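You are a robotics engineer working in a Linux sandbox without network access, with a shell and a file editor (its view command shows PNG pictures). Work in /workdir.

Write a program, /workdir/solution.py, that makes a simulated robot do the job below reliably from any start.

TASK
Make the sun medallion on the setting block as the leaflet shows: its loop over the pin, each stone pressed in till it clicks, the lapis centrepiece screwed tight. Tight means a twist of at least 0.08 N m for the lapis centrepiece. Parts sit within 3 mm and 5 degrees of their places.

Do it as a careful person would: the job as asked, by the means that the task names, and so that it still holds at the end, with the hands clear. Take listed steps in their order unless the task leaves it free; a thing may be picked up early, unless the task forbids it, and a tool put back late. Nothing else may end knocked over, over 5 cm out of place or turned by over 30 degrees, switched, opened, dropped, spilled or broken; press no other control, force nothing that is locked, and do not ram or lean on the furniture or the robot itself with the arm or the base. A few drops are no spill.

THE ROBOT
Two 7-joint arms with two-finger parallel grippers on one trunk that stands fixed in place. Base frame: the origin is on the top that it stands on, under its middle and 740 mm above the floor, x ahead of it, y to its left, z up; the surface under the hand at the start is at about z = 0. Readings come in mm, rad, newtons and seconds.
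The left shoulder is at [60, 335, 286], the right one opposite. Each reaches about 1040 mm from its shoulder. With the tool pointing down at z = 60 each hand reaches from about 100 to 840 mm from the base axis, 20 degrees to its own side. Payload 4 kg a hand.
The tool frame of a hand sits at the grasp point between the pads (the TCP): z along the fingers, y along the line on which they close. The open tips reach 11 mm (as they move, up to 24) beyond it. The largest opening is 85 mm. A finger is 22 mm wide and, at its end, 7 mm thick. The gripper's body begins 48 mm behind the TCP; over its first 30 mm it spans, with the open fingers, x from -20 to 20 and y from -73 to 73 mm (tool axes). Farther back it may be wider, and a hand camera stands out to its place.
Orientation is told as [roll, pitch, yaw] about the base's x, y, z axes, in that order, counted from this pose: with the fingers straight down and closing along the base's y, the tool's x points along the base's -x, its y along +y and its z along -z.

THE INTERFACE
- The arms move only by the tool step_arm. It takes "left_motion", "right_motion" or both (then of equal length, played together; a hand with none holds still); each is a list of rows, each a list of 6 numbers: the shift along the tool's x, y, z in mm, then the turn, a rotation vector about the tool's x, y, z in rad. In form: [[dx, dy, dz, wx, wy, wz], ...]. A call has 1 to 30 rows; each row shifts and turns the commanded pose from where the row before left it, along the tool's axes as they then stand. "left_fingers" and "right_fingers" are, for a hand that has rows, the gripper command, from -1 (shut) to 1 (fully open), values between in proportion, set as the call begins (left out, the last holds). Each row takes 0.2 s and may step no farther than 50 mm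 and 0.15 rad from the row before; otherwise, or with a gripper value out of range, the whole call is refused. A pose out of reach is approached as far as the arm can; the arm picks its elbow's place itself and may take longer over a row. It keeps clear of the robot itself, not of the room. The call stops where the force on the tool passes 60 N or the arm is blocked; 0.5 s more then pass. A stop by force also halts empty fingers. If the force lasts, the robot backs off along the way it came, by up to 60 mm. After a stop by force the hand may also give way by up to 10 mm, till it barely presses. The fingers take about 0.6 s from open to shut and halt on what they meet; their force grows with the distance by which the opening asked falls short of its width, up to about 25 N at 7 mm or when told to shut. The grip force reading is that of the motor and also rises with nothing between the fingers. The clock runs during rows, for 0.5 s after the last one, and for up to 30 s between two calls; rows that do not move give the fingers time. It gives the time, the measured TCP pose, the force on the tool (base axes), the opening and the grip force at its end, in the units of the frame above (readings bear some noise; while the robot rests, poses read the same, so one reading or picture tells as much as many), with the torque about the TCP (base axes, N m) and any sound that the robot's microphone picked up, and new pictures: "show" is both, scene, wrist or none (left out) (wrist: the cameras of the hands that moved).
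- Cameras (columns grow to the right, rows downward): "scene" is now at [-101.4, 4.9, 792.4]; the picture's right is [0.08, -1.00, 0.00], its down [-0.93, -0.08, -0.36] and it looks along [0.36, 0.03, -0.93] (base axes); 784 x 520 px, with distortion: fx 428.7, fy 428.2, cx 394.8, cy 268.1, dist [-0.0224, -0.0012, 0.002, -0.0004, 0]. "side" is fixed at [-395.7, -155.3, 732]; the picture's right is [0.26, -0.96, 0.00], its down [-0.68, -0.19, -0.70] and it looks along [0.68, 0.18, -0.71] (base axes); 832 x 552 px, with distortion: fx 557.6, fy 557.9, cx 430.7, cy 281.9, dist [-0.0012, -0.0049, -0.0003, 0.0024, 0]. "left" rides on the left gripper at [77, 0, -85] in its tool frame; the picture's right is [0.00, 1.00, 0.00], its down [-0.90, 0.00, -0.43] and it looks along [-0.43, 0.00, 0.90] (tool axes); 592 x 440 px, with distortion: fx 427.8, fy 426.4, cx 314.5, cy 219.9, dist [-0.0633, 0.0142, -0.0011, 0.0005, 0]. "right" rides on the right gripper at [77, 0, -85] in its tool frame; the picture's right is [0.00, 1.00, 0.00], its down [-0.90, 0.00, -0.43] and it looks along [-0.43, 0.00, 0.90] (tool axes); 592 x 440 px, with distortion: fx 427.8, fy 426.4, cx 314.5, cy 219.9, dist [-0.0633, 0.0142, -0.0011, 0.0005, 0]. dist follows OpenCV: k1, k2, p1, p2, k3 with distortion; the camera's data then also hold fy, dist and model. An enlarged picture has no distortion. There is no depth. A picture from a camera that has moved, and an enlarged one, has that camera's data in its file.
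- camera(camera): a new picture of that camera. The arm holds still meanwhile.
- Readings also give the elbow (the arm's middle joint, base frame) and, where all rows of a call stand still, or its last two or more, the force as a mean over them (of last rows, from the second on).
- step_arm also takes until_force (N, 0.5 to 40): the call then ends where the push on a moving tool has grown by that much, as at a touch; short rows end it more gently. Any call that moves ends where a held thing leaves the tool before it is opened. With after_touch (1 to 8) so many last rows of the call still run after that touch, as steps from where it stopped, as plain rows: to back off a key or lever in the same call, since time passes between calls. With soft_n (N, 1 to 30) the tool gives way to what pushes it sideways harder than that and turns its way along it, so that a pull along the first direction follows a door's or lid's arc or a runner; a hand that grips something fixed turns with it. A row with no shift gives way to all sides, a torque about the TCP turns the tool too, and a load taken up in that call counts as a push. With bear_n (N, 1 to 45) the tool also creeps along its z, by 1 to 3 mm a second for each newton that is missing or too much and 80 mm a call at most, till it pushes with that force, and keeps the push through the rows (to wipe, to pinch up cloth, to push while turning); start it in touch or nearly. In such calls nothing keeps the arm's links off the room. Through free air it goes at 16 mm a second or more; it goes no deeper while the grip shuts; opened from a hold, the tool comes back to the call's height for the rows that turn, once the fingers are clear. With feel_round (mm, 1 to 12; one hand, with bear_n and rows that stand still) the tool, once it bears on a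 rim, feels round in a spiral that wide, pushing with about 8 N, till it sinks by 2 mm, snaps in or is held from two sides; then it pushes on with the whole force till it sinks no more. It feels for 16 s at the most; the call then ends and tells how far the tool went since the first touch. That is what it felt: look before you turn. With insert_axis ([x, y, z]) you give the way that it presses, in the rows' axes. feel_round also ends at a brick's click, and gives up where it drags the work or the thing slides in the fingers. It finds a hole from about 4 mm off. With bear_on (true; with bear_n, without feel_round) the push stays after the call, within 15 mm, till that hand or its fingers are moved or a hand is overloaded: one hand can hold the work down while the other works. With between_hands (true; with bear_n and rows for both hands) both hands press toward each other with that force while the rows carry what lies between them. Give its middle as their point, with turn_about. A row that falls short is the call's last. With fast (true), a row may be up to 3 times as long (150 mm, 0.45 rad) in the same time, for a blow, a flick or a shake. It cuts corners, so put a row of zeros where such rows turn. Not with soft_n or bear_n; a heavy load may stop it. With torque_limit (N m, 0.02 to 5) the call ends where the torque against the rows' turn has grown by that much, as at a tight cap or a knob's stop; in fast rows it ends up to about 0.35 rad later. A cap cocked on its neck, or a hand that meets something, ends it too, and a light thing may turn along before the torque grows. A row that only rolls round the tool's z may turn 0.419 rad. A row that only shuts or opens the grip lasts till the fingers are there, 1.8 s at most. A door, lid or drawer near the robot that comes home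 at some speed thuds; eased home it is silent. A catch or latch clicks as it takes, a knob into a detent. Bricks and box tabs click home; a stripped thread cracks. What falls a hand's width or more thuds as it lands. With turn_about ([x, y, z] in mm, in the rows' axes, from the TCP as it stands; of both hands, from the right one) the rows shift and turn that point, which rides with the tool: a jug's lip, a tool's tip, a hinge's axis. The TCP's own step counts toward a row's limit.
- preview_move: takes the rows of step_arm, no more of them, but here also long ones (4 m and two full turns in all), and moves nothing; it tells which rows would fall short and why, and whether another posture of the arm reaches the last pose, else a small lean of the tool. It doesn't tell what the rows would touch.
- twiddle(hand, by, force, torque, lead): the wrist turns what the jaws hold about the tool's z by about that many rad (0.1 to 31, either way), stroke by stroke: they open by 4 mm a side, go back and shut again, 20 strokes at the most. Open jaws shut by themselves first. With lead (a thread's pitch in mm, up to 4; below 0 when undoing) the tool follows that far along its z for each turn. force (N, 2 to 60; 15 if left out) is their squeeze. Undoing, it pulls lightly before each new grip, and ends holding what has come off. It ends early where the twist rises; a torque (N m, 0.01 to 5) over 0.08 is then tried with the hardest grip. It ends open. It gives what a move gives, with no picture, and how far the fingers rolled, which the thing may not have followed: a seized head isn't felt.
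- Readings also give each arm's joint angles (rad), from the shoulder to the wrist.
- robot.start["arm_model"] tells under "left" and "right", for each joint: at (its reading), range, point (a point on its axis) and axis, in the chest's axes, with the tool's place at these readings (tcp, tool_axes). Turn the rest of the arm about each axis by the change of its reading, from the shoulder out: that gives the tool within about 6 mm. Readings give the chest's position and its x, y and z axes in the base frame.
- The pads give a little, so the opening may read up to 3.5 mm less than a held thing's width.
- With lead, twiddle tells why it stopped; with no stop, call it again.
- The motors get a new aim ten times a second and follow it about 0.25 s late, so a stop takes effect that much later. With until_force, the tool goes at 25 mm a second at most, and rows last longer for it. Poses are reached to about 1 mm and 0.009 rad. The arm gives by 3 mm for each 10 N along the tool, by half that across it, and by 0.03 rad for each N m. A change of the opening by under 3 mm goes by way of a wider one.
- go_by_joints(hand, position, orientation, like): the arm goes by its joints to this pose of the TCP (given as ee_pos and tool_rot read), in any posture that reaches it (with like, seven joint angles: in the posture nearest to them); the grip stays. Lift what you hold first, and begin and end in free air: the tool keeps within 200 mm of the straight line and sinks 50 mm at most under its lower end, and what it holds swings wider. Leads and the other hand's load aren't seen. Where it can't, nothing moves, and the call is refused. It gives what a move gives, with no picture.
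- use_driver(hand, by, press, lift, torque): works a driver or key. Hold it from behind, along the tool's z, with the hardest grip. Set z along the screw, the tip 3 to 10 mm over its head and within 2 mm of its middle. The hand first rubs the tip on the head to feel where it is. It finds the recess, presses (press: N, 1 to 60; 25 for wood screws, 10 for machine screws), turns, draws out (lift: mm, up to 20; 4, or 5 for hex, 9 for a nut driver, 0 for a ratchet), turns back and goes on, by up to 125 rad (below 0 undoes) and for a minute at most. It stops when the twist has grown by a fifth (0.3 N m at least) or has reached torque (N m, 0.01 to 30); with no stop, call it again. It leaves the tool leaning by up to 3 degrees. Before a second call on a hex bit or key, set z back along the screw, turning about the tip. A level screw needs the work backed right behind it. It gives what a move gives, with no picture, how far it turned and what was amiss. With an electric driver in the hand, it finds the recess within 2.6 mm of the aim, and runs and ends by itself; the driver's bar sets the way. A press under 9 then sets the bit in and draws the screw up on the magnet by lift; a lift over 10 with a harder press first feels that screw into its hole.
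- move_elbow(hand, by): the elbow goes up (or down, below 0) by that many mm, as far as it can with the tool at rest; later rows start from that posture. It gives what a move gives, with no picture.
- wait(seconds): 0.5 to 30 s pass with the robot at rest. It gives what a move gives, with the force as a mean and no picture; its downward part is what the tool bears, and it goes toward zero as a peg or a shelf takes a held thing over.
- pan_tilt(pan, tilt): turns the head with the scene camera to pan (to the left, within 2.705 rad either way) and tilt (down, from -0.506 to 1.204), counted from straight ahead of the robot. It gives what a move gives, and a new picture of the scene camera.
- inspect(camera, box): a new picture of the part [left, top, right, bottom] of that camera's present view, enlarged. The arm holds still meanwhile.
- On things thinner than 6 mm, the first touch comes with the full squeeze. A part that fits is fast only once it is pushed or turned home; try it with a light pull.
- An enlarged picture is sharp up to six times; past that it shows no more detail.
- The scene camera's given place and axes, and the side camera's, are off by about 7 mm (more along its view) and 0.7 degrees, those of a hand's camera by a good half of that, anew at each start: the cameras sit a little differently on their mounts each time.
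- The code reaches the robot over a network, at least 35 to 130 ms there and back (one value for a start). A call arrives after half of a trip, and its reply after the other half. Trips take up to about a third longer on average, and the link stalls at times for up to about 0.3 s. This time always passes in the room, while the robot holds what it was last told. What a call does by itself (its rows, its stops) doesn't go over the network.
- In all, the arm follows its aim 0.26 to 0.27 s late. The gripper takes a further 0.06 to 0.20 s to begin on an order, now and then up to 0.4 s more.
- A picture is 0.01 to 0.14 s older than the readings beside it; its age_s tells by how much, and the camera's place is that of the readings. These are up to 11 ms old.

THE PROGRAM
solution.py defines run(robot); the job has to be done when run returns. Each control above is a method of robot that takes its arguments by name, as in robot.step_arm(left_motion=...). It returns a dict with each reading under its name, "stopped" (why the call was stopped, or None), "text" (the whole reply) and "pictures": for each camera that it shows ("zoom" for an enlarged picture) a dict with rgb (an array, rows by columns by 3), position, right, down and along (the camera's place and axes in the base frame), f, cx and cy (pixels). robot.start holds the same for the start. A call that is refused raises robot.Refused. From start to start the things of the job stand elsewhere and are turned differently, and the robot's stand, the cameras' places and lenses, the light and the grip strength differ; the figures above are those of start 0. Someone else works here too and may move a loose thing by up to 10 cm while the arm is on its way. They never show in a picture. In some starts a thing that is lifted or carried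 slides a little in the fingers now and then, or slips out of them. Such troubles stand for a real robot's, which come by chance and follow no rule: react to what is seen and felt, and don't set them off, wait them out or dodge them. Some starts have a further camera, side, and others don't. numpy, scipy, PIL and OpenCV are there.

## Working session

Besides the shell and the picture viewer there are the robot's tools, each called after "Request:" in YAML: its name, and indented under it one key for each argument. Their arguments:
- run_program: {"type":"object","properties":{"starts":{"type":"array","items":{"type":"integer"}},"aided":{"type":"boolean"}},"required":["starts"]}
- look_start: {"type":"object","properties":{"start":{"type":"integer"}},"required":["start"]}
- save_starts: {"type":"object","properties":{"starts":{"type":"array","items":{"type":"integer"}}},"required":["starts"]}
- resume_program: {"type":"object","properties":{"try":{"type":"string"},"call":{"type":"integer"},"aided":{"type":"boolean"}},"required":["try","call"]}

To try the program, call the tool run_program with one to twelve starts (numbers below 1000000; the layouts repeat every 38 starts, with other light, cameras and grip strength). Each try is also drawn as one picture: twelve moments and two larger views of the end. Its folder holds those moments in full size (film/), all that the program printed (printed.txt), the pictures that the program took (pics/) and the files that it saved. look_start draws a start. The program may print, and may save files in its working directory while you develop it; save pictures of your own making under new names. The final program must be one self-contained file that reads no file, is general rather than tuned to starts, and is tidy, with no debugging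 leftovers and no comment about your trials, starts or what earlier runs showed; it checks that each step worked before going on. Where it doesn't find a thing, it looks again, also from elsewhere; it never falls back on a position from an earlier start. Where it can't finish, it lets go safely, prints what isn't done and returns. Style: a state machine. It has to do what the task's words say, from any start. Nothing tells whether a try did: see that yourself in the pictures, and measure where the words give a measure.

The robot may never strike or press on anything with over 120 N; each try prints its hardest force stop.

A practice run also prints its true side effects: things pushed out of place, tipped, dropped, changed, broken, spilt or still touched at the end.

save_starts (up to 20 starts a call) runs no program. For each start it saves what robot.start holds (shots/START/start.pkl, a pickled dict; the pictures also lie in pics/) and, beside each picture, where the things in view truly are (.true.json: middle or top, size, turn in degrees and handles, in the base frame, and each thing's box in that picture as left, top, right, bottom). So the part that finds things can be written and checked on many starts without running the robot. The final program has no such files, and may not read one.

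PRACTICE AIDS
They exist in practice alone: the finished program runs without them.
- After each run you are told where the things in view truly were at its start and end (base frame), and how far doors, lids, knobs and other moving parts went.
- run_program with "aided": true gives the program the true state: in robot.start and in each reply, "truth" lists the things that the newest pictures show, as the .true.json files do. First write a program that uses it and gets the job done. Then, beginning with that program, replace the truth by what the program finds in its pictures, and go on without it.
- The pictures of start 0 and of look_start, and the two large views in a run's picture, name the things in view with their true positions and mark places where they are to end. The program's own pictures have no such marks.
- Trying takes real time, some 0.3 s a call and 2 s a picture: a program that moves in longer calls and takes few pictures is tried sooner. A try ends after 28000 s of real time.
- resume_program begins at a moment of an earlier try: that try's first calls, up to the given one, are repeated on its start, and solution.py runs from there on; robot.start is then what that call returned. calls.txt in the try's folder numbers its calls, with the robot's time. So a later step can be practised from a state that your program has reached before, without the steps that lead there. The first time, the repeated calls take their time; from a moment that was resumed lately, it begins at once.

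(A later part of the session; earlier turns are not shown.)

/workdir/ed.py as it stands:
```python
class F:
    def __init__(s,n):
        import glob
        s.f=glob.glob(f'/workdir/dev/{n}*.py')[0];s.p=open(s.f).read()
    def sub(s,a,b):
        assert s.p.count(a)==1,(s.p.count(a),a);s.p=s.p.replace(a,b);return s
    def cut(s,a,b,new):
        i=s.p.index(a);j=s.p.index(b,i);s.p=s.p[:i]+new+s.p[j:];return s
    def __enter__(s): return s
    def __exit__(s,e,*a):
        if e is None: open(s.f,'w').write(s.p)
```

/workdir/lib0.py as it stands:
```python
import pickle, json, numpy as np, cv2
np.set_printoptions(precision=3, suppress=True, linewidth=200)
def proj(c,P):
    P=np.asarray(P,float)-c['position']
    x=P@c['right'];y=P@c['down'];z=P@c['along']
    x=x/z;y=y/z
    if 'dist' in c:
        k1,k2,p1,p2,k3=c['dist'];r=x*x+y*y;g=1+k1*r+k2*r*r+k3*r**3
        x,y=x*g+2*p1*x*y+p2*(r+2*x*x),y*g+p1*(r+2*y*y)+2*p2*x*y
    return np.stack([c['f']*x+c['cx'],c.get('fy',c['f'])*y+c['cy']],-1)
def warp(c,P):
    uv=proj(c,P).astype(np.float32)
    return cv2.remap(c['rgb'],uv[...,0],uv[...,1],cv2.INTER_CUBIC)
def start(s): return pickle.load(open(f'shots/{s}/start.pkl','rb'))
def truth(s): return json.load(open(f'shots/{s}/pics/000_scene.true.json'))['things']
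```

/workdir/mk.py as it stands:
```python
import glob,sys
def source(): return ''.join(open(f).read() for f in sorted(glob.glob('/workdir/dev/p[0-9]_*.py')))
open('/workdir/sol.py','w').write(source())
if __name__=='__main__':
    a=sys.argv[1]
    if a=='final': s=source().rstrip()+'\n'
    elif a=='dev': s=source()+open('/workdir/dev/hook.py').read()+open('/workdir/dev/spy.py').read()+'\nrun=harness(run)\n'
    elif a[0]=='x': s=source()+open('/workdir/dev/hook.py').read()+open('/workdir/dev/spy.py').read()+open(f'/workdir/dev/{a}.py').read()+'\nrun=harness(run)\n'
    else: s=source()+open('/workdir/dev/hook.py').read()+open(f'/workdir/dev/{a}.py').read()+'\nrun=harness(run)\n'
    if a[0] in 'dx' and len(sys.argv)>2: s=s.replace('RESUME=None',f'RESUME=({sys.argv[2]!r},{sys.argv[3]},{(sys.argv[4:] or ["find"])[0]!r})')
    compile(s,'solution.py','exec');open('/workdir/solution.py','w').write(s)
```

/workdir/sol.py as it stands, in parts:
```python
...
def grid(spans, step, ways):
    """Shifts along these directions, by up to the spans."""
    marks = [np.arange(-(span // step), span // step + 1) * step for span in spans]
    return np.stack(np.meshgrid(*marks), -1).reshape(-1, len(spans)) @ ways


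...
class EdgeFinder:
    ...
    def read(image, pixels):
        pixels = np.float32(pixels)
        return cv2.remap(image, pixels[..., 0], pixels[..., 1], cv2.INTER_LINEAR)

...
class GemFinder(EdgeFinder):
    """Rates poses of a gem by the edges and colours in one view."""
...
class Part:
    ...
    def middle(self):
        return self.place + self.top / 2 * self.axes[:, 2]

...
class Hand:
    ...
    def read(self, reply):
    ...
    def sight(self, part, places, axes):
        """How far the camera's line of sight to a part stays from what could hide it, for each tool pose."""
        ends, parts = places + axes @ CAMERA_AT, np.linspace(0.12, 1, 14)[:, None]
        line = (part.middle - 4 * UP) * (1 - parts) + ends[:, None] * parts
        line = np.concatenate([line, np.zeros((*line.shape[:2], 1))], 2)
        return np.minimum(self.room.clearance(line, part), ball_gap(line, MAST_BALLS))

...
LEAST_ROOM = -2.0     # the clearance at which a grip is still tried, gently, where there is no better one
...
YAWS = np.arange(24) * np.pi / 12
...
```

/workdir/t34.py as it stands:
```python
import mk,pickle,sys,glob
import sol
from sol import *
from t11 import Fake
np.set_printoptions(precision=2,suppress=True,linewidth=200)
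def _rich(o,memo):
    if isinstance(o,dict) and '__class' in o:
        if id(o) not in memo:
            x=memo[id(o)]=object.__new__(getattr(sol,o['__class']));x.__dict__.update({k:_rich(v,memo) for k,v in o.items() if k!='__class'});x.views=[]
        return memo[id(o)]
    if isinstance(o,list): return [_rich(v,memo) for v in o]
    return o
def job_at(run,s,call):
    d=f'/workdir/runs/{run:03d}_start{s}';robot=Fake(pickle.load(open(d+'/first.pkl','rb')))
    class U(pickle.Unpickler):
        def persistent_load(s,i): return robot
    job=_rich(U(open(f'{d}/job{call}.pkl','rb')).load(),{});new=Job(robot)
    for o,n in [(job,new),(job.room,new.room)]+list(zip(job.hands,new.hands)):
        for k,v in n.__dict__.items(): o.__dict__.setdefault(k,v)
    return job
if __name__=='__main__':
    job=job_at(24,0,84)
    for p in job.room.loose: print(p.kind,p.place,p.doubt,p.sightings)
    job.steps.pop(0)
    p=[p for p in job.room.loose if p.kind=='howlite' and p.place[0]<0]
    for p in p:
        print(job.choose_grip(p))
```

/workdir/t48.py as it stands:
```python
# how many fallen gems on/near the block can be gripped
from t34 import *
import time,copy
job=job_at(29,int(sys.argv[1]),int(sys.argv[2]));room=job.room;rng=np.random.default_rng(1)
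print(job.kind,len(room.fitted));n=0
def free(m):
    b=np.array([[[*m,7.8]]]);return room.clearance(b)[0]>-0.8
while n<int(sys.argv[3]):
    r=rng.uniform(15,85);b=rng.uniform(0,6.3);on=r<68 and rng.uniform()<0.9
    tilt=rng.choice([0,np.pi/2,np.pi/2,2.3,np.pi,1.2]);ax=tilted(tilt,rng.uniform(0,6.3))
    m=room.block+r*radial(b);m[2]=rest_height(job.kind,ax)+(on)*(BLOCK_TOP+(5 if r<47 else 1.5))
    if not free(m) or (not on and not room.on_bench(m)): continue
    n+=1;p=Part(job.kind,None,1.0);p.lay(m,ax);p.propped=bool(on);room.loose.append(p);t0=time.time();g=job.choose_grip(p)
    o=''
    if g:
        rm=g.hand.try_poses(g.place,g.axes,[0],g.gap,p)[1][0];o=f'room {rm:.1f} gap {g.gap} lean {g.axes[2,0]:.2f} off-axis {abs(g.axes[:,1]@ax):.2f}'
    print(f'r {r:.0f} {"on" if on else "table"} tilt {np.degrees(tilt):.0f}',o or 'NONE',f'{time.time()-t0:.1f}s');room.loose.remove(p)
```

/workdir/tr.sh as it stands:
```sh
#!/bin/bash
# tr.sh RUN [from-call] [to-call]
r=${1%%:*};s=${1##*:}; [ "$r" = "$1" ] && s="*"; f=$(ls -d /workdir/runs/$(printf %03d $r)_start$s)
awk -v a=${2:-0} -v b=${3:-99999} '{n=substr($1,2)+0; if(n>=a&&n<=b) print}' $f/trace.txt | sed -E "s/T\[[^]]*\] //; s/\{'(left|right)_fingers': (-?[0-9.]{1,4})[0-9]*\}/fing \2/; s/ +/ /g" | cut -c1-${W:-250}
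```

```bash
cd /workdir && cat > e1.py <<'EOF'
from ed import F
with F('p3') as f:
    f.sub('near, blur, on_table=False):','near, blur, by_cream=False):')
    f.sub('grid((7, 7), 1.0, np.eye(3)[:2]))[None]','grid((10, 10), 1.0, np.eye(3)[:2]))[None]')
    f.sub('around).mean() > 0.1:','around).mean() > 0.04:')
    f.sub('elif on_table and self.read(cream, around).mean() > 0.12:','elif by_cream and self.read(cream, around).mean() > 0.08:')
    f.sub('''    finders = [GemFinder(view, near, 0.45, on_table)''','''    by_cream = on_table and kind != "lapis"
    finders = [GemFinder(view, near, 0.45, by_cream)''')
    f.sub('GemFinder(view, near, 0.18, on_table)','GemFinder(view, near, 0.18, by_cream)')
with F('p3') as f: pass
EOF
python3 e1.py; python3 t43.py | cut -c1-110; python3 t20.py | sed -E 's/\[[^]]*\]//g' | grep -v "t0 |  0@0[^|]*|  0@0[^|]*|  0@0"; python3 t48.py 69 49 14;  python3 t48.py 69 151 14; python3 t48.py 69 167 8
```

```text
0 028_start1 howlite true tilt 174 | err [-0.65  0.54  1.02] tilt 180 fit 0.67 5.4s
1 028_start2 carnelian true tilt 121 | err [ 0.47 -0.51  2.32] tilt 132 fit 0.80 5.6s
2 028_start30 carnelian true tilt 170 | err [0.88 0.58 0.73] tilt 180 fit 0.78 6.1s
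3 028_start30 howlite true tilt 0 | err [ 0.18 -0.23 -1.27] tilt 180 fit 0.61 5.6s
4 028_start33 carnelian true tilt 90 | err [-0.52  0.17  0.41] tilt 90 fit 0.84 5.6s
5 028_start36 carnelian true tilt 90 | err [-0.7  -0.34  0.9 ] tilt 90 fit 0.81 4.9s
6 028_start36 howlite true tilt 0 | err [0.3  0.14 0.6 ] tilt 0 fit 0.64 4.9s
7 028_start36 turquoise true tilt 76 | err [-0.51 -0.44 -0.53] tilt 90 fit 0.87 5.0s
8 028_start36 lapis true tilt 1 | err [0.59 0.24 1.48] tilt 0 fit 0.92 5.4s
1 howl t90 |  90@-152 0.69 howl |  0@0 0.13 howl |  90@-152 0.60 howl 2.0s
2 lapi t134 |  132@-166 0.54 lapi |  132@-166 0.55 howl |  132@-166 0.50 lapi 2.2s
4 amet t90 |  90@140 0.98 amet |  90@140 0.96 amet |  90@140 0.94 amet 2.3s
5 turq t90 |  90@112 1.03 turq |  90@108 1.12 turq |  90@112 0.95 turq 2.3s
10 carn t180 |  180@0 1.20 carn |  180@0 1.18 carn |  180@0 1.10 carn 2.2s
12 turq t90 |  90@-96 0.97 turq |  90@-96 0.97 turq |  90@-96 0.97 turq 1.8s
15 howl t90 |  90@72 0.57 howl |  90@72 0.56 howl |  90@72 0.54 howl 1.9s
17 carn t180 |  180@0 0.66 carn |  180@0 0.97 carn |  180@0 0.79 carn 3.1s
22 carn t180 |  180@0 1.18 carn |  180@0 1.09 carn |  180@0 1.05 carn 2.4s
23 amet t90 |  90@-20 0.98 amet |  90@-20 1.05 amet |  90@-20 0.94 amet 1.9s
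24 turq t130 |  132@68 1.04 turq |  132@68 1.15 turq |  132@76 0.96 turq 1.8s
carnelian 0
amethyst 7
lapis 8Traceback (most recent call last):
  File "/workdir/t48.py", line 13, in <module>
    n+=1;p=Part(job.kind,None,1.0);p.lay(m,ax);p.propped=bool(on);room.loose.append(p);t0=time.time();g=job.choose_grip(p)
                                                                                                        ~~~~~~~~~~~~~~~^^^
  File "/workdir/sol.py", line 1711, in choose_grip
    for ways, spare, need in self.ways_to_grip(part):
                             ~~~~~~~~~~~~~~~~~^^^^^^
  File "/workdir/sol.py", line 1697, in ways_to_grip
    for yaws in [square] * aslant + [YAWS]:
                ~~~~~~~~~^~~~~~~~
TypeError: can't multiply sequence by non-int of type 'numpy.bool'
Traceback (most recent call last):
  File "/workdir/t48.py", line 13, in <module>
    n+=1;p=Part(job.kind,None,1.0);p.lay(m,ax);p.propped=bool(on);room.loose.append(p);t0=time.time();g=job.choose_grip(p)
                                                                                                        ~~~~~~~~~~~~~~~^^^
  File "/workdir/sol.py", line 1711, in choose_grip
    for ways, spare, need in self.ways_to_grip(part):
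                             ~~~~~~~~~~~~~~~~~^^^^^^
  File "/workdir/sol.py", line 1697, in ways_to_grip
    for yaws in [square] * aslant + [YAWS]:
                ~~~~~~~~~^~~~~~~~
TypeError: can't multiply sequence by non-int of type 'numpy.bool'
Traceback (most recent call last):
  File "/workdir/t48.py", line 13, in <module>
    n+=1;p=Part(job.kind,None,1.0);p.lay(m,ax);p.propped=bool(on);room.loose.append(p);t0=time.time();g=job.choose_grip(p)
                                                                                                        ~~~~~~~~~~~~~~~^^^
  File "/workdir/sol.py", line 1711, in choose_grip
    for ways, spare, need in self.ways_to_grip(part):
                             ~~~~~~~~~~~~~~~~~^^^^^^
  File "/workdir/sol.py", line 1697, in ways_to_grip
    for yaws in [square] * aslant + [YAWS]:
                ~~~~~~~~~^~~~~~~~
TypeError: can't multiply sequence by non-int of type 'numpy.bool'
```

```bash
cd /workdir && cat > e1.py <<'EOF'
from ed import F
with F('p6') as f:
    f.sub('for yaws in [square] * aslant + [YAWS]:','for yaws in (square, YAWS) if aslant else (YAWS,):')
EOF
python3 e1.py; python3 t48.py 69 49 14;  python3 t48.py 69 151 16; python3 t48.py 69 167 8
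```

```text
carnelian 0
r 51 on tilt 180 NONE 1.6s
r 45 on tilt 69 room 9.6 gap 27.0 lean -0.15 off-axis 0.00 0.1s
r 17 on tilt 180 room 9.6 gap 27.0 lean -0.15 off-axis 0.00 0.1s
r 36 on tilt 90 room 9.6 gap 27.0 lean -0.15 off-axis 0.00 0.0s
r 29 on tilt 0 room 10.7 gap 27.0 lean 0.00 off-axis 0.00 0.1s
r 84 table tilt 90 room 1.1 gap 26.0 lean 0.34 off-axis 1.00 1.4s
r 23 on tilt 69 room 9.3 gap 27.0 lean -0.15 off-axis 0.00 0.0s
r 79 table tilt 180 room 0.4 gap 26.0 lean 0.34 off-axis 0.00 1.6s
r 19 on tilt 132 room 7.2 gap 27.0 lean -0.15 off-axis 0.00 0.1s
r 33 on tilt 180 room 9.6 gap 27.0 lean -0.15 off-axis 0.00 0.1s
r 25 on tilt 132 room 9.6 gap 27.0 lean -0.15 off-axis 0.00 0.1s
r 28 on tilt 90 room 9.0 gap 27.0 lean -0.15 off-axis 0.00 0.1s
r 34 on tilt 90 room 3.7 gap 24.0 lean 0.00 off-axis 0.00 0.1s
r 35 on tilt 180 room 9.6 gap 27.0 lean -0.15 off-axis 0.00 0.1s
amethyst 7
r 17 on tilt 180 room 1.7 gap 22.0 lean 0.00 off-axis 0.00 0.4s
r 84 table tilt 90 room 1.1 gap 26.0 lean 0.34 off-axis 1.00 1.6s
r 23 on tilt 69 room 0.7 gap 24.0 lean 0.58 off-axis 0.41 1.6s
r 79 table tilt 180 room 0.4 gap 26.0 lean 0.34 off-axis 0.00 1.5s
r 19 on tilt 132 room 2.0 gap 24.0 lean 0.00 off-axis 0.24 0.6s
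r 82 table tilt 0 room 3.6 gap 24.0 lean -0.34 off-axis 0.00 1.0s
r 45 on tilt 90 room 6.6 gap 27.0 lean 0.00 off-axis 1.00 0.2s
r 79 table tilt 90 room -1.1 gap 24.0 lean 0.58 off-axis 0.88 1.7s
r 19 on tilt 0 room 0.0 gap 22.0 lean 0.58 off-axis 0.00 1.6s
r 63 on tilt 90 room 8.2 gap 26.0 lean 0.00 off-axis 1.00 0.2s
r 66 on tilt 132 room 4.2 gap 22.0 lean 0.00 off-axis 0.00 0.2s
r 59 on tilt 69 room 3.7 gap 26.0 lean 0.00 off-axis 0.00 0.2s
r 85 table tilt 132 room 7.6 gap 27.0 lean -0.15 off-axis 0.00 0.1s
r 20 on tilt 90 room 1.6 gap 26.0 lean 0.20 off-axis 0.69 1.8s
r 56 on tilt 132 room 4.2 gap 26.0 lean 0.00 off-axis 0.00 0.2s
r 79 table tilt 90 room 3.4 gap 26.0 lean -0.20 off-axis 0.64 0.9s
lapis 8
r 17 on tilt 180 room -0.2 gap 34.0 lean 0.00 off-axis 0.00 1.8s
r 84 table tilt 90 room 1.0 gap 38.0 lean 0.34 off-axis 1.00 1.7s
r 53 on tilt 90 room 6.0 gap 38.0 lean 0.00 off-axis 1.00 0.2s
r 23 on tilt 69 room -0.3 gap 36.0 lean 0.58 off-axis 0.84 1.6s
r 79 table tilt 180 room 0.4 gap 38.0 lean 0.34 off-axis 0.00 1.4s
r 19 on tilt 132 room -0.7 gap 38.0 lean 0.48 off-axis 0.73 1.9s
r 82 table tilt 0 room 3.9 gap 36.0 lean -0.20 off-axis 0.00 0.5s
r 79 table tilt 90 NONE 1.4s
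```

```bash
cd /workdir && cat > e1.py <<'EOF'
from ed import F
with F('p6') as f:
    f.sub('''            low = places[:, 2] + 24 * axes[:, 2, 2] + shifts * axes[:, 2, 0] < part.middle[2] + (-0.5 if part.tipped else 2.0)
''','''            high = places[:, 2] + 24 * axes[:, 2, 2] + shifts * axes[:, 2, 0] - part.middle[2]   # the tips over its middle
''')
    f.sub('''(room > LEAST_ROOM) & (sight > 0) & low):''','''(room > LEAST_ROOM) & (sight > 0) & (high < 2)):''')
    f.sub('''                    if room[i] > need and sight[i] > 6 and not failures:
''','''                    shallow = part.tipped and high[i] > -0.5
                    if room[i] > need and sight[i] > 6 and not failures and not shallow:
''')
    f.sub('''+ 0.7 * stays[i] - 10 * failures, grip))''','''+ 0.7 * stays[i] - 10 * failures - 3 * shallow, grip))''')
    f.sub('(0.5, 5, 8, 2.0), (0.62, 5, 6, 0.5))','(0.5, 5, 8, 2.0), (0.62, 5, 6, 0.5), (0.62, 8, 6, 0.5))')
EOF
python3 e1.py; sed 's/r=rng.uniform(15,85);b=rng.uniform(0,6.3);on=r<68 and rng.uniform()<0.9/r=rng.uniform(66,86);b=rng.uniform(0,6.3);on=False/; s/print(f.r {r:.0f} /print(f'"'"'b {np.degrees(wrap(b-room.block_turn)):.0f} r {r:.0f} /' t48.py > t49.py;  python3 t49.py 69 49 16; python3 t49.py 69 167 12
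```

```text
carnelian 0
b -17 r 76 table tilt 0 NONE 1.4s
b -162 r 74 table tilt 0 room 3.6 gap 24.0 lean -0.34 off-axis 0.00 0.7s
b 119 r 77 table tilt 0 room 3.5 gap 24.0 lean -0.48 off-axis 0.00 0.9s
b 164 r 72 table tilt 69 room 0.8 gap 24.0 lean -0.58 off-axis 0.31 1.3s
b 95 r 70 table tilt 0 room 2.5 gap 24.0 lean -0.48 off-axis 0.00 1.4s
b 175 r 72 table tilt 0 room 1.7 gap 24.0 lean -0.34 off-axis 0.00 2.1s
b -165 r 80 table tilt 69 room 1.7 gap 24.0 lean -0.58 off-axis 0.88 1.5s
b -10 r 69 table tilt 90 NONE 1.7s
b 14 r 84 table tilt 180 room 2.3 gap 24.0 lean 0.34 off-axis 0.00 1.5s
b 94 r 78 table tilt 90 room 5.2 gap 26.0 lean -0.20 off-axis 1.00 0.7s
b -113 r 82 table tilt 180 room 4.9 gap 24.0 lean -0.20 off-axis 0.00 0.6s
b 69 r 82 table tilt 180 room 4.6 gap 27.0 lean -0.15 off-axis 0.00 0.1s
b 3 r 71 table tilt 69 NONE 1.6s
b -58 r 80 table tilt 69 room 2.8 gap 26.0 lean -0.48 off-axis 0.53 1.2s
b -69 r 79 table tilt 90 NONE 1.6s
b 174 r 69 table tilt 90 room 0.2 gap 26.0 lean -0.34 off-axis 0.34 1.6s
lapis 8
b -17 r 76 table tilt 0 NONE 1.5s
b -162 r 74 table tilt 0 room 3.2 gap 36.0 lean -0.34 off-axis 0.00 0.8s
b 119 r 77 table tilt 0 room 2.8 gap 36.0 lean -0.48 off-axis 0.00 1.0s
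b 164 r 72 table tilt 69 room 2.8 gap 38.0 lean -0.34 off-axis 0.42 1.0s
b 95 r 70 table tilt 0 room 2.3 gap 36.0 lean -0.34 off-axis 0.00 0.9s
b 175 r 72 table tilt 0 room 3.7 gap 36.0 lean -0.34 off-axis 0.00 0.7s
b -165 r 80 table tilt 69 room 3.2 gap 40.0 lean 0.00 off-axis 0.93 0.3s
b -10 r 69 table tilt 90 NONE 1.5s
b 14 r 84 table tilt 180 room 2.2 gap 36.0 lean 0.34 off-axis 0.00 1.4s
b 94 r 78 table tilt 90 room 6.7 gap 38.0 lean -0.20 off-axis 1.00 0.6s
b -113 r 82 table tilt 180 room 3.6 gap 36.0 lean -0.20 off-axis 0.00 0.5s
b 69 r 82 table tilt 180 room 4.6 gap 39.0 lean -0.15 off-axis 0.00 0.1s
```

```bash
cd /workdir && python3 t17.py 0 1 2>&1 | tail -5; python3 mk.py x4
```

```text
0  r l l r r20[-111.  -10.] l11[ 154. -279.] l l l r 5.6s
1  l l l l r r r l l r 1.1s
```

Request:
run_program:
  starts: [31,2,30,33,36,5]
  aided: true

```text
start 31: the program ran to its end; ended at 1372 s after 670 calls; force stops 0; side effects: none; picture: runs/030_start31/film.png
truly, at the start (base frame, mm): brass sun plate middle [417.0, 207.0, 10.0], turned 75.0 degrees; carnelian stone middle [253.0, 214.0, 7.0], turned -175.0 degrees; carnelian stone middle [455.0, -80.0, 7.0], turned -124.0 degrees; howlite stone middle [343.0, 69.0, 7.0], turned -161.0 degrees; howlite stone middle [222.0, 55.0, 7.0], turned 112.0 degrees; turquoise stone middle [261.0, 102.0, 7.0], turned -150.0 degrees; turquoise stone middle [184.0, 51.0, 7.0], turned 25.0 degrees; amethyst stone middle [342.0, -117.0, 7.0], turned 7.0 degrees; amethyst stone middle [199.0, -207.0, 7.0], turned -28.0 degrees; lapis centrepiece middle [443.0, -22.0, 10.0], turned 134.0 degrees; leaflet middle [638.0, 77.0, 133.0], turned -91.0 degrees
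truly, at the end (base frame, mm): brass sun plate middle [436.0, 66.0, 56.0], turned -90.0 degrees; carnelian stone middle [469.0, 52.0, 56.0], turned -173.0 degrees; carnelian stone middle [469.0, 80.0, 56.0], turned -138.0 degrees; howlite stone middle [449.0, 99.0, 56.0], turned 177.0 degrees; howlite stone middle [450.0, 32.0, 56.0], turned -58.0 degrees; turquoise stone middle [421.0, 99.0, 56.0], turned -179.0 degrees; turquoise stone middle [422.0, 32.0, 56.0], turned -139.0 degrees; amethyst stone middle [402.0, 51.0, 56.0], turned 126.0 degrees; amethyst stone middle [402.0, 79.0, 56.0], turned -5.0 degrees; lapis centrepiece middle [435.0, 66.0, 69.0], turned 50.0 degrees
[43] DROP plate off [-1.54  4.9 ] -> (array([433.,  69.,  62.]), array([-2.28,  3.98, 16.  ]), 5, -88.0)
[43] Setback: dropped
[88] DROP carnelian off [-13.79  31.51] -> (array([494., 169.,   8.]), array([ 58.72, 103.98, -38.  ]), 90, -60.0)
[88] Setback: dropped
[162] DROP howlite off [-44.86  51.35] -> (array([343.,  69.,   7.]), array([-92.28,   3.98, -39.  ]), 0, -161.0)
[162] Setback: dropped
[220] Setback: the howlite isn't where it was
[254] Setback: the howlite isn't where it was
[286] Setback: the left arm was stopped: stopped (left hand): the held thing left the tool; the commanded pose is now the measured one
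[357] DROP turquoise off [-19.75  35.97] -> (array([261., 102.,   7.]), array([-174.28,   36.98,  -39.  ]), 0, -150.0)
[357] Setback: dropped
[438] DROP amethyst off [-35.79   7.06] -> (array([402.,  82.,  58.]), array([-33.28,  16.98,  12.  ]), 75, 13.0)
[438] Setback: dropped
[531] Setback: the lapis isn't where it was
[545] DROP lapis off [ -1.95 -14.66] -> (array([450.,  51.,  63.]), array([ 14.72, -14.02,  17.  ]), 99, -136.0)
[545] Setback: dropped
[669] The medallion is finished.
[670] calls 670 pics 161 sim 1371.8 real 1038 cpu 96

start 2: the program ran to its end; ended at 1209 s after 607 calls; force stops 0; side effects: sun centre on the floor; picture: runs/030_start2/film.png
truly, at the start (base frame, mm): brass sun plate middle [335.0, 296.0, 10.0], turned 178.0 degrees; carnelian stone middle [270.0, 40.0, 7.0], turned 77.0 degrees; carnelian stone middle [354.0, -94.0, 7.0], turned 12.0 degrees; howlite stone middle [276.0, -235.0, 7.0], turned -28.0 degrees; howlite stone middle [354.0, 4.0, 7.0], turned 103.0 degrees; turquoise stone middle [463.0, -273.0, 7.0], turned 99.0 degrees; turquoise stone middle [428.0, -211.0, 7.0], turned 142.0 degrees; amethyst stone middle [284.0, -156.0, 7.0], turned 72.0 degrees; amethyst stone middle [201.0, 171.0, 7.0], turned -178.0 degrees; lapis centrepiece middle [397.0, -97.0, 10.0], turned 112.0 degrees; leaflet middle [632.0, 177.0, 133.0], turned -87.0 degrees
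truly, at the end (base frame, mm): brass sun plate middle [436.0, 65.0, 56.0], turned -90.0 degrees; carnelian stone middle [469.0, 51.0, 56.0], turned 137.0 degrees; carnelian stone middle [469.0, 79.0, 56.0], turned 88.0 degrees; howlite stone middle [449.0, 31.0, 56.0], turned 155.0 degrees; howlite stone middle [449.0, 99.0, 56.0], turned -136.0 degrees; turquoise stone middle [421.0, 31.0, 56.0], turned 114.0 degrees; turquoise stone middle [421.0, 99.0, 56.0], turned 90.0 degrees; amethyst stone middle [402.0, 51.0, 56.0], turned -42.0 degrees; amethyst stone middle [402.0, 79.0, 56.0], turned 39.0 degrees; lapis centrepiece middle [699.0, 460.0, -728.0], turned -55.0 degrees
[43] DROP plate off [-26.78  56.75] -> (array([388., 178.,  35.]), array([-47.31, 112.95, -11.  ]), 23, -77.0)
[43] Setback: dropped
[86] DROP carnelian off [-24.55  -5.11] -> (array([443.,  80.,  57.]), array([ 7.69, 14.95, 11.  ]), 126, -24.0)
[86] Setback: dropped
[123] Setback: the carnelian isn't where it was
[240] DROP howlite off [12.14 30.38] -> (array([354.,   4.,   7.]), array([-81.31, -61.05, -39.  ]), 0, 103.0)
[240] Setback: dropped
[296] DROP turquoise off [-22.01 -24.38] -> (array([413.,  41.,  61.]), array([-22.31, -24.05,  15.  ]), 0, 150.0)
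[296] Setback: dropped
[350] DROP amethyst off [-45.28 -18.25] -> (array([201., 171.,   7.]), array([-234.31,  105.95,  -39.  ]), 0, -178.0)
[350] Setback: dropped
[451] DROP lapis off [-17.76 -35.5 ] -> (array([405., 415.,  14.]), array([-30.31, 349.95, -32.  ]), 90, 66.0)
[451] Setback: dropped
[607] Stopping: no lapis was found
[607] Not done: lapis
[607] calls 607 pics 185 sim 1204.9 real 845 cpu 82

start 30: the program ran to its end; ended at 1034 s after 534 calls; force stops 0; side effects: none; picture: runs/030_start30/film.png
truly, at the start (base frame, mm): brass sun plate middle [267.0, 257.0, 10.0], turned -42.0 degrees; carnelian stone middle [377.0, -63.0, 7.0], turned -169.0 degrees; carnelian stone middle [215.0, -75.0, 7.0], turned -86.0 degrees; howlite stone middle [433.0, 149.0, 7.0], turned -37.0 degrees; howlite stone middle [339.0, -238.0, 7.0], turned -34.0 degrees; turquoise stone middle [474.0, -210.0, 7.0], turned -70.0 degrees; turquoise stone middle [473.0, -56.0, 7.0], turned 84.0 degrees; amethyst stone middle [496.0, -171.0, 7.0], turned 71.0 degrees; amethyst stone middle [451.0, -128.0, 7.0], turned 116.0 degrees; lapis centrepiece middle [343.0, 118.0, 10.0], turned -146.0 degrees; leaflet middle [620.0, 45.0, 133.0], turned -90.0 degrees
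truly, at the end (base frame, mm): brass sun plate middle [441.0, 195.0, 33.0], turned -74.0 degrees; carnelian stone middle [469.0, 215.0, 24.0], turned 72.0 degrees; carnelian stone middle [477.0, 189.0, 34.0], turned -138.0 degrees; howlite stone middle [445.0, 228.0, 20.0], turned 65.0 degrees; howlite stone middle [463.0, 167.0, 43.0], turned -62.0 degrees; turquoise stone middle [436.0, 161.0, 47.0], turned -53.0 degrees; turquoise stone middle [418.0, 222.0, 24.0], turned -142.0 degrees; amethyst stone middle [374.0, -43.0, 7.0], turned 3.0 degrees; amethyst stone middle [432.0, 182.0, 39.0], turned 120.0 degrees; lapis centrepiece middle [343.0, 118.0, 10.0], turned -146.0 degrees
[46] DROP plate off [-31.35  33.98] -> (array([398., 102.,  61.]), array([-37.55,  36.9 ,  15.  ]), 10, -93.0)
[46] Setback: dropped
[89] DROP carnelian off [ 32.27 -11.38] -> (array([505., -42.,   7.]), array([  69.45, -107.1 ,  -39.  ]), 0, 119.0)
[89] Setback: dropped
[143] DROP howlite off [-0.83 85.62] -> (array([415., 147.,   8.]), array([-20.55,  81.9 , -38.  ]), 90, 156.0)
[143] Setback: dropped
[234] DROP turquoise off [-13.73 -11.03] -> (array([420.,  54.,  56.]), array([-15.55, -11.1 ,  10.  ]), 0, -154.0)
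[234] Setback: dropped
[283] Setback: the right arm was stopped: stopped (right hand): the held thing left the tool; the commanded pose is now the measured one
[323] DROP amethyst off [-34.43   8.75] -> (array([403.,  76.,  53.]), array([-32.55,  10.9 ,   7.  ]), 0, -63.0)
[323] Setback: dropped
[346] Setback: the fingers didn't close on the amethyst
[367] Setback: the fingers didn't close on the amethyst
[391] Setback: the plate isn't seen in its place
[408] Setback: the plate isn't seen in its place
[425] Setback: the plate isn't seen in its place
[442] Setback: the plate isn't seen in its place
[459] Setback: the plate isn't seen in its place
[476] Setback: the plate isn't seen in its place
[493] Setback: the plate isn't seen in its place
[510] Setback: the plate isn't seen in its place
[527] Setback: the plate isn't seen in its place
[533] Not done: amethyst, amethyst, lapis
[534] calls 534 pics 117 sim 1034.1 real 695 cpu 72

start 33: the program ran to its end; ended at 1181 s after 509 calls; force stops 0; side effects: none; picture: runs/030_start33/film.png
truly, at the start (base frame, mm): brass sun plate middle [378.0, 164.0, 10.0], turned -176.0 degrees; carnelian stone middle [389.0, -277.0, 7.0], turned 5.0 degrees; carnelian stone middle [420.0, -153.0, 7.0], turned -113.0 degrees; howlite stone middle [372.0, -129.0, 7.0], turned 64.0 degrees; howlite stone middle [371.0, -173.0, 7.0], turned -47.0 degrees; turquoise stone middle [355.0, -213.0, 7.0], turned -39.0 degrees; turquoise stone middle [258.0, 80.0, 7.0], turned 22.0 degrees; amethyst stone middle [481.0, -306.0, 7.0], turned -16.0 degrees; amethyst stone middle [310.0, -42.0, 7.0], turned -10.0 degrees; lapis centrepiece middle [204.0, 131.0, 10.0], turned -71.0 degrees; leaflet middle [635.0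, -64.0, 133.0], turned -91.0 degrees
truly, at the end (base frame, mm): brass sun plate middle [435.0, -34.0, 56.0], turned -91.0 degrees; carnelian stone middle [469.0, -21.0, 56.0], turned 19.0 degrees; carnelian stone middle [469.0, -49.0, 56.0], turned 141.0 degrees; howlite stone middle [449.0, -1.0, 56.0], turned -177.0 degrees; howlite stone middle [449.0, -68.0, 56.0], turned 5.0 degrees; turquoise stone middle [421.0, -68.0, 56.0], turned -61.0 degrees; turquoise stone middle [421.0, 0.0, 56.0], turned 81.0 degrees; amethyst stone middle [401.0, -48.0, 56.0], turned -9.0 degrees; amethyst stone middle [401.0, -20.0, 56.0], turned -73.0 degrees; lapis centrepiece middle [435.0, -34.0, 69.0], turned -25.0 degrees
[44] DROP plate off [-7.24 20.08] -> (array([429., -16.,  62.]), array([-6.17, 19.26, 16.  ]), 5, -102.0)
[44] Setback: dropped
[87] DROP carnelian off [29.99  7.3 ] -> (array([469., -22.,  59.]), array([33.83, 13.26, 13.  ]), 42, -78.0)
[87] Setback: dropped
[159] DROP howlite off [ 1.24 18.3 ] -> (array([436., -17.,  56.]), array([ 0.83, 18.26, 10.  ]), 0, 138.0)
[159] Setback: dropped
[212] DROP turquoise off [-18.59  21.82] -> (array([424., -23.,  57.]), array([-11.17,  12.26,  11.  ]), 90, 165.0)
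[212] Setback: dropped
[297] DROP amethyst off [-72.22 -12.65] -> (array([328., -52.,   7.]), array([-107.17,  -16.74,  -39.  ]), 0, -103.0)
[297] Setback: dropped
[353] DROP lapis off [-43.02   7.8 ] -> (array([337., -46.,  12.]), array([-98.17, -10.74, -34.  ]), 134, -150.0)
[353] Setback: dropped
[508] The medallion is finished.
[509] calls 509 pics 135 sim 1180.6 real 851 cpu 75

start 36: the program ran to its end; ended at 1059 s after 462 calls; force stops 0; side effects: none; picture: runs/030_start36/film.png
truly, at the start (base frame, mm): brass sun plate middle [421.0, 252.0, 10.0], turned 79.0 degrees; carnelian stone middle [435.0, -142.0, 7.0], turned -2.0 degrees; carnelian stone middle [198.0, -230.0, 7.0], turned 16.0 degrees; howlite stone middle [284.0, -80.0, 7.0], turned 4.0 degrees; howlite stone middle [303.0, -337.0, 7.0], turned 109.0 degrees; turquoise stone middle [386.0, -352.0, 7.0], turned -49.0 degrees; turquoise stone middle [484.0, -300.0, 7.0], turned 63.0 degrees; amethyst stone middle [467.0, -186.0, 7.0], turned 70.0 degrees; amethyst stone middle [325.0, -124.0, 7.0], turned 0.0 degrees; lapis centrepiece middle [393.0, 77.0, 10.0], turned -121.0 degrees; leaflet middle [617.0, -48.0, 133.0], turned -89.0 degrees
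truly, at the end (base frame, mm): brass sun plate middle [436.0, -34.0, 56.0], turned -90.0 degrees; carnelian stone middle [469.0, -20.0, 56.0], turned -147.0 degrees; carnelian stone middle [469.0, -48.0, 56.0], turned -28.0 degrees; howlite stone middle [450.0, -1.0, 56.0], turned -140.0 degrees; howlite stone middle [450.0, -68.0, 56.0], turned 170.0 degrees; turquoise stone middle [422.0, -68.0, 56.0], turned -168.0 degrees; turquoise stone middle [422.0, -1.0, 56.0], turned 107.0 degrees; amethyst stone middle [402.0, -48.0, 56.0], turned 107.0 degrees; amethyst stone middle [402.0, -20.0, 56.0], turned -15.0 degrees; lapis centrepiece middle [436.0, -34.0, 69.0], turned -52.0 degrees
[36] Setback: the plate isn't where it was
[61] DROP plate off [-1.79  5.51] -> (array([438., -29.,  62.]), array([ 3.55,  6.04, 16.  ]), 5, -91.0)
[61] Setback: dropped
[104] DROP carnelian off [32.72 -4.68] -> (array([465., -37.,  60.]), array([30.55, -1.96, 14.  ]), 30, -124.0)
[104] Setback: dropped
[128] Setback: the fingers didn't close on the carnelian
[150] Setback: the fingers didn't close on the carnelian
[214] DROP howlite off [-17.01  -3.56] -> (array([411., -34.,  59.]), array([-23.45,   1.04,  13.  ]), 68, 95.0)
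[214] Setback: dropped
[291] DROP turquoise off [-15.6   18.91] -> (array([421., -18.,  58.]), array([-13.45,  17.04,  12.  ]), 23, -141.0)
[291] Setback: dropped
[355] DROP amethyst off [-82.31 -26.02] -> (array([352., -61.,   7.]), array([-82.45, -25.96, -39.  ]), 0, -76.0)
[355] Setback: dropped
[415] DROP lapis off [-33.37  46.06] -> (array([399.,  12.,  59.]), array([-35.45,  47.04,  13.  ]), 1, 173.0)
[415] Setback: dropped
[461] The medallion is finished.
[462] calls 462 pics 103 sim 1059.3 real 769 cpu 69

start 5: the program ran to its end; ended at 1591 s after 726 calls; force stops 0; side effects: none; picture: runs/030_start5/film.png
truly, at the start (base frame, mm): brass sun plate middle [231.0, 213.0, 10.0], turned 24.0 degrees; carnelian stone middle [249.0, 94.0, 7.0], turned 132.0 degrees; carnelian stone middle [255.0, -3.0, 7.0], turned 91.0 degrees; howlite stone middle [320.0, -70.0, 7.0], turned -138.0 degrees; howlite stone middle [486.0, -239.0, 7.0], turned -28.0 degrees; turquoise stone middle [263.0, -332.0, 7.0], turned 144.0 degrees; turquoise stone middle [298.0, -127.0, 7.0], turned -13.0 degrees; amethyst stone middle [225.0, -199.0, 7.0], turned 100.0 degrees; amethyst stone middle [376.0, -96.0, 7.0], turned -109.0 degrees; lapis centrepiece middle [238.0, -62.0, 10.0], turned 63.0 degrees; leaflet middle [586.0, 14.0, 133.0], turned -90.0 degrees
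truly, at the end (base frame, mm): brass sun plate middle [385.0, 16.0, 56.0], turned -90.0 degrees; carnelian stone middle [419.0, 2.0, 56.0], turned 95.0 degrees; carnelian stone middle [419.0, 30.0, 56.0], turned -179.0 degrees; howlite stone middle [399.0, 49.0, 56.0], turned -179.0 degrees; howlite stone middle [399.0, -18.0, 56.0], turned -89.0 degrees; turquoise stone middle [371.0, -18.0, 56.0], turned 84.0 degrees; turquoise stone middle [371.0, 49.0, 56.0], turned 91.0 degrees; amethyst stone middle [351.0, 30.0, 56.0], turned 48.0 degrees; amethyst stone middle [351.0, 2.0, 56.0], turned 166.0 degrees; lapis centrepiece middle [385.0, 16.0, 69.0], turned 24.0 degrees
[46] DROP plate off [-30.32  36.89] -> (array([311., 107.,  36.]), array([-74.16,  92.19, -10.  ]), 24, -78.0)
[46] Setback: dropped
[89] DROP carnelian off [-0.16  9.63] -> (array([388.,  33.,  56.]), array([ 2.84, 18.19, 10.  ]), 0, 159.0)
[89] Setback: dropped
[144] DROP howlite off [ 7.42 27.37] -> (array([381.,  31.,  57.]), array([-4.16, 16.19, 11.  ]), 90, 144.0)
[144] Setback: dropped
[164] Setback: the howlite isn't where it was
[203] Setback: the howlite gives no click
[226] Setback: the howlite gives no click
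[255] Setback: the howlite gives no click
[278] Setback: the howlite gives no click
[307] Setback: the howlite gives no click
[330] Setback: the howlite gives no click
[359] Setback: the howlite gives no click
[446] DROP turquoise off [-10.92 -19.05] -> (array([392.,   1.,  57.]), array([  6.84, -13.81,  11.  ]), 90, 78.0)
[446] Setback: dropped
[531] DROP amethyst off [-34.21  12.08] -> (array([380., 277.,   8.]), array([ -5.16, 262.19, -38.  ]), 90, 150.0)
[531] Setback: dropped
[619] DROP lapis off [-28.94 -20.98] -> (array([372.,  -3.,  69.]), array([-13.16, -17.81,  23.  ]), 86, 9.0)
[619] Setback: dropped
[725] The medallion is finished.
[726] calls 726 pics 153 sim 1590.6 real 1144 cpu 126
```

```bash
cd /workdir && W=185 ./tr.sh 30:30 318 392 | grep -v "find_gems\| pic " | awk '!/step_|go_by/ || /touch|fing -1/ || /^\[3(8[5-9])\]/' | head -60
```

```text
[319] step_ l t658.8 p[497.8, -170.1, 30.1] r[0.004, 0.0, 0.258] F[1.0, 0.0, 2.5] g15.5/36.7 q7 2.016 fing -1.0 
[323] DROP amethyst off [-34.43 8.75] -> (array([403., 76., 53.]), array([-32.55, 10.9 , 7. ]), 0, -63.0)
[323] !! Setback: dropped
[323] == recover ('amethyst', 157.5)
[324] step_ l t676.7 p[401.2, 74.2, 109.9] r[0.004, 0.0, -2.086] F[0.2, 0.2, -1.2] g0.0/29.2 q7 -1.679 fing -1.0 
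[326] == search_block ('amethyst', 157.5)
[339] > find_stray [403.55 77.1 59. ]
[339] > pose_gem ([403.84 76.29 53.73] [0. 0. 1.] 0.969 amethyst)
[339] == take_stray ('amethyst', 157.5) <<run_path>.Part object at 0x7fb603b53e90>
[339] == approach ('amethyst', 157.5)
[339] > choose_grip left [403.84 76.29 78.78] [ 0. 0. 22.5] gap 27.0
[341] > choose_grip left [403.84 76.29 78.78] [ 0. 0. 22.5] gap 27.0
[341] == grasp ('amethyst', 157.5)
[343] > fit_gem ([403.92 76.37 53.73] 1.023)
[345] step_ l t719.3 p[405.4, 74.1, 84.3] r[-0.007, 0.0, 0.393] F[0.5, -0.5, 9.1] g0.0/27.5 q7 2.089 fing -1.0 
[346] !! Setback: the fingers didn't close on the amethyst
[346] == recover ('amethyst', 157.5)
[347] == search_block ('amethyst', 157.5)
[360] > find_stray [403.55 75.1 57. ]
[360] > pose_gem ([404.36 76.49 53.93] [0. 0. 1.] 0.988 amethyst)
[360] == take_stray ('amethyst', 157.5) <<run_path>.Part object at 0x7fb603920350>
[360] == approach ('amethyst', 157.5)
[360] > choose_grip left [400.12 72.25 78.78] [ 0. 0. -135.] gap 26.0
[362] > choose_grip left [400.12 72.25 78.78] [ 0. 0. -135.] gap 26.0
[362] == grasp ('amethyst', 157.5)
[364] > fit_gem ([403.72 75.93 53.93] 1.01)
[366] step_ l t765.3 p[400.7, 70.7, 84.3] r[0.007, 0.002, -2.353] F[-0.1, 0.5, 10.2] g0.1/27.3 q7 -1.426 fing -1.0 
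[367] !! Setback: the fingers didn't close on the amethyst
[367] == recover ('amethyst', 157.5)
[368] == search_block ('amethyst', 157.5)
[381] > find_stray [405.55 73.1 55. ]
[381] > pose_gem ([406.65 73.91 53.9 ] [0. 0. 1.] 0.963 amethyst)
[381] == take_stray ('amethyst', 157.5) <<run_path>.Part object at 0x7fb603b53e90>
[381] == approach ('amethyst', 157.5)
[381] > choose_grip left [400.65 73.91 78.78] [0. 0. 0.] gap 26.0
[383] > choose_grip left [400.65 73.91 78.78] [0. 0. 0.] gap 26.0
[383] == grasp ('amethyst', 157.5)
[385] > fit_gem ([406.49 73.99 53.9 ] 1.045)
[386] step_ l t810.3 p[400.9, 74.1, 79.2] r[0.0, 0.004, 0.006] F[0.7, 0.5, 0.4] g26.3/0.1 q7 2.447 {'until_force': 4.0} 
[387] step_ l t812.5 p[400.6, 73.8, 78.9] r[0.0, 0.003, -0.004] F[0.0, 0.2, 0.0] g16.0/36.6 q7 2.477 fing -1.0 
[388] step_ l t814.3 p[400.8, 74.4, 157.9] r[0.0, 0.003, -0.004] F[-0.6, 0.3, 0.4] g16.0/36.3 q7 2.473 
[388] == carry_gem ('amethyst', 157.5)
[389] go_by l t818.1 p[399.0, 74.4, 112.5] r[0.0, 0.0, 1.049] F[0.3, 0.3, -0.6] g16.0/36.6 q7 1.428 
[389] == press_stone ('amethyst', 157.5)
[391] > fit_plate ([435.49 66.04 46. ] [0. 0. 0.29] 0.0)
[391] !! Setback: the plate isn't seen in its place
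[391] == recover ('amethyst', 157.5)
[392] step_ l t821.5 p[398.3, 74.9, 91.1] r[0.0, 0.0, 1.049] F[0.0, -0.5, 0.0] g16.0/36.6 q7 1.424 fing -1.0 
```

```bash
cd /workdir && W=175 ./tr.sh 30:5 156 262 | grep -v "find_gems\| pic \|go_by\|choose_grip\|== \(approach\|recover\|grasp\)" | awk '!/step_/ || /touch/' | head -70
```

```text
[160] > find_stray [381.16 32.81 61. ]
[160] > pose_gem ([381.16 32.23 58.28] [0. 0. 1.] 0.461 howlite)
[160] == take_stray ('howlite', 67.5) <<run_path>.Part object at 0x7f2d1f2b7070>
[164] > fit_gem ([380.92 32.79 58.28] 0.329)
[164] !! Setback: the howlite isn't where it was
[165] == search_block ('howlite', 67.5)
[178] > find_stray [381.16 32.81 61. ]
[178] > pose_gem ([381.45 31.94 57.7 ] [0. 0. 1.] 0.447 howlite)
[178] == take_stray ('howlite', 67.5) <<run_path>.Part object at 0x7f2d1eaf9160>
[182] > fit_gem ([381.37 31.7 57.7 ] 0.358)
[185] == carry_gem ('howlite', 67.5)
[186] == press_stone ('howlite', 67.5)
[188] > fit_plate ([384.69 15.12 46. ] [0. 0. 0.11] 0.874)
[188] > fit_gem ([398.32 48.39 67.27] 0.379)
[188] > misfit [0.24 0.38 0. ]
[190] step_ r t411.8 p[393.3, 51.4, 80.8] r[0.0, 0.003, -0.522] F[0.6, 0.4, 0.2] g14.8/29.7 q7 1.744 {'until_force': 6.0} stopped in row 7 (right hand): touch 
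[190] > foot_height 4.97
[191] step_ r t413.5 p[392.6, 52.1, 79.8] r[0.0, 0.003, -0.522] F[-0.9, 0.1, 1.6] g14.8/30.4 q7 1.74 {'until_force': 14.0} stopped in row 5 (right hand): touch 
[193] == press_home ('howlite', 67.5) <<run_path>.Part object at 0x7f2d1eaf9160> False
[196] step_ r t422.8 p[397.7, 49.2, 88.7] r[0.0, 0.004, -0.522] F[-0.6, -0.4, 0.7] g0.0/19.6 q7 1.763 {'until_force': 3.0} stopped in row 13 (right hand): touch 
[197] step_ r t424.3 p[398.2, 49.5, 88.6] r[0.0, 0.004, -0.522] F[-1.1, -1.1, 1.1] g0.0/23.8 q7 1.761 {'until_force': 12.0} stopped in row 5 (right hand): touch 
[198] > press_on 1.00
[201] step_ r t431.2 p[398.5, 48.7, 88.7] r[0.0, 0.004, -0.522] F[-0.5, 0.5, 1.1] g0.0/19.9 q7 1.752 {'until_force': 3.0} stopped in row 13 (right hand): touch 
[202] step_ r t433.4 p[398.7, 48.9, 88.6] r[0.0, 0.004, -0.522] F[-0.7, -0.6, 1.6] g0.0/20.1 q7 1.749 {'until_force': 22.0} stopped in row 8 (right hand): touch 
[203] > press_on 1.00
[203] !! Setback: the howlite gives no click
[203] == search_block ('howlite', 67.5)
[216] > find_stray [399.16 48.81 61. ]
[216] > pose_gem ([399.16 49.33 57.47] [0. 0. 1.] 0.543 howlite)
[216] == take_stray ('howlite', 67.5) <<run_path>.Part object at 0x7f2d1ee22ed0>
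[216] == press_home ('howlite', 67.5) <<run_path>.Part object at 0x7f2d1ee22ed0> True
[219] step_ r t479.3 p[398.7, 49.2, 88.6] r[-0.003, -0.002, -0.26] F[0.2, -1.1, 1.1] g0.0/19.9 q7 2.035 {'until_force': 3.0} stopped in row 13 (right hand): touch 
[220] step_ r t481.0 p[399.0, 49.2, 88.6] r[-0.005, -0.002, -0.26] F[-0.8, -0.8, 0.7] g0.0/19.7 q7 2.033 {'until_force': 12.0} stopped in row 6 (right hand): touch 
[221] > press_on 0.90
[224] step_ r t487.9 p[398.3, 49.4, 88.5] r[-0.003, -0.002, -0.26] F[-0.2, -0.5, 2.0] g0.0/19.3 q7 2.023 {'until_force': 3.0} stopped in row 13 (right hand): touch 
[225] step_ r t490.3 p[398.7, 49.8, 88.4] r[-0.003, -0.002, -0.26] F[-1.5, -0.5, 2.3] g0.0/19.4 q7 2.019 {'until_force': 22.0} stopped in row 9 (right hand): touch 
[226] > press_on 0.80
[226] !! Setback: the howlite gives no click
[230] > fit_gem ([399.84 48.85 56.5 ] 0.413)
[234] > fit_gem ([399.92 48.69 56.5 ] 0.43)
[237] == carry_gem ('howlite', 67.5)
[238] == press_stone ('howlite', 67.5)
[240] > fit_plate ([385.67 15.84 46. ] [ 0. 0. -0.12] 0.932)
[240] > fit_gem ([399.07 48.87 65.8 ] 0.32)
[240] > misfit [0.6 0.57 0. ]
[242] step_ r t514.0 p[399.6, 49.3, 79.2] r[0.003, 0.002, -0.26] F[-0.7, -1.0, -0.9] g15.0/29.7 q7 2.042 {'until_force': 6.0} stopped in row 6 (right hand): touch 
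[242] > foot_height 3.50
[243] step_ r t515.9 p[399.5, 49.3, 79.0] r[0.002, 0.002, -0.26] F[-0.3, -2.9, 0.9] g15.0/30.3 q7 2.037 {'until_force': 14.0} stopped in row 5 (right hand): touch 
[245] == press_home ('howlite', 67.5) <<run_path>.Part object at 0x7f2d1ee22ed0> False
[248] step_ r t525.1 p[400.4, 49.4, 88.5] r[0.002, 0.002, -0.26] F[-1.3, -0.6, 0.4] g0.0/20.0 q7 2.047 {'until_force': 3.0} stopped in row 13 (right hand): touch 
[249] step_ r t526.7 p[399.9, 49.6, 88.5] r[0.003, 0.0, -0.26] F[0.7, 0.2, 1.4] g0.0/20.1 q7 2.042 {'until_force': 12.0} stopped in row 5 (right hand): touch 
[250] > press_on 0.80
[253] step_ r t533.6 p[399.9, 49.4, 88.6] r[0.002, 0.0, -0.26] F[-1.0, 0.6, 0.5] g0.0/23.9 q7 2.033 {'until_force': 3.0} stopped in row 13 (right hand): touch 
[254] step_ r t535.9 p[400.2, 49.6, 88.5] r[0.002, 0.002, -0.26] F[-0.6, 0.1, 2.0] g0.0/19.7 q7 2.03 {'until_force': 22.0} stopped in row 9 (right hand): touch 
[255] > press_on 0.90
[255] !! Setback: the howlite gives no click
[255] == search_block ('howlite', 67.5)
```

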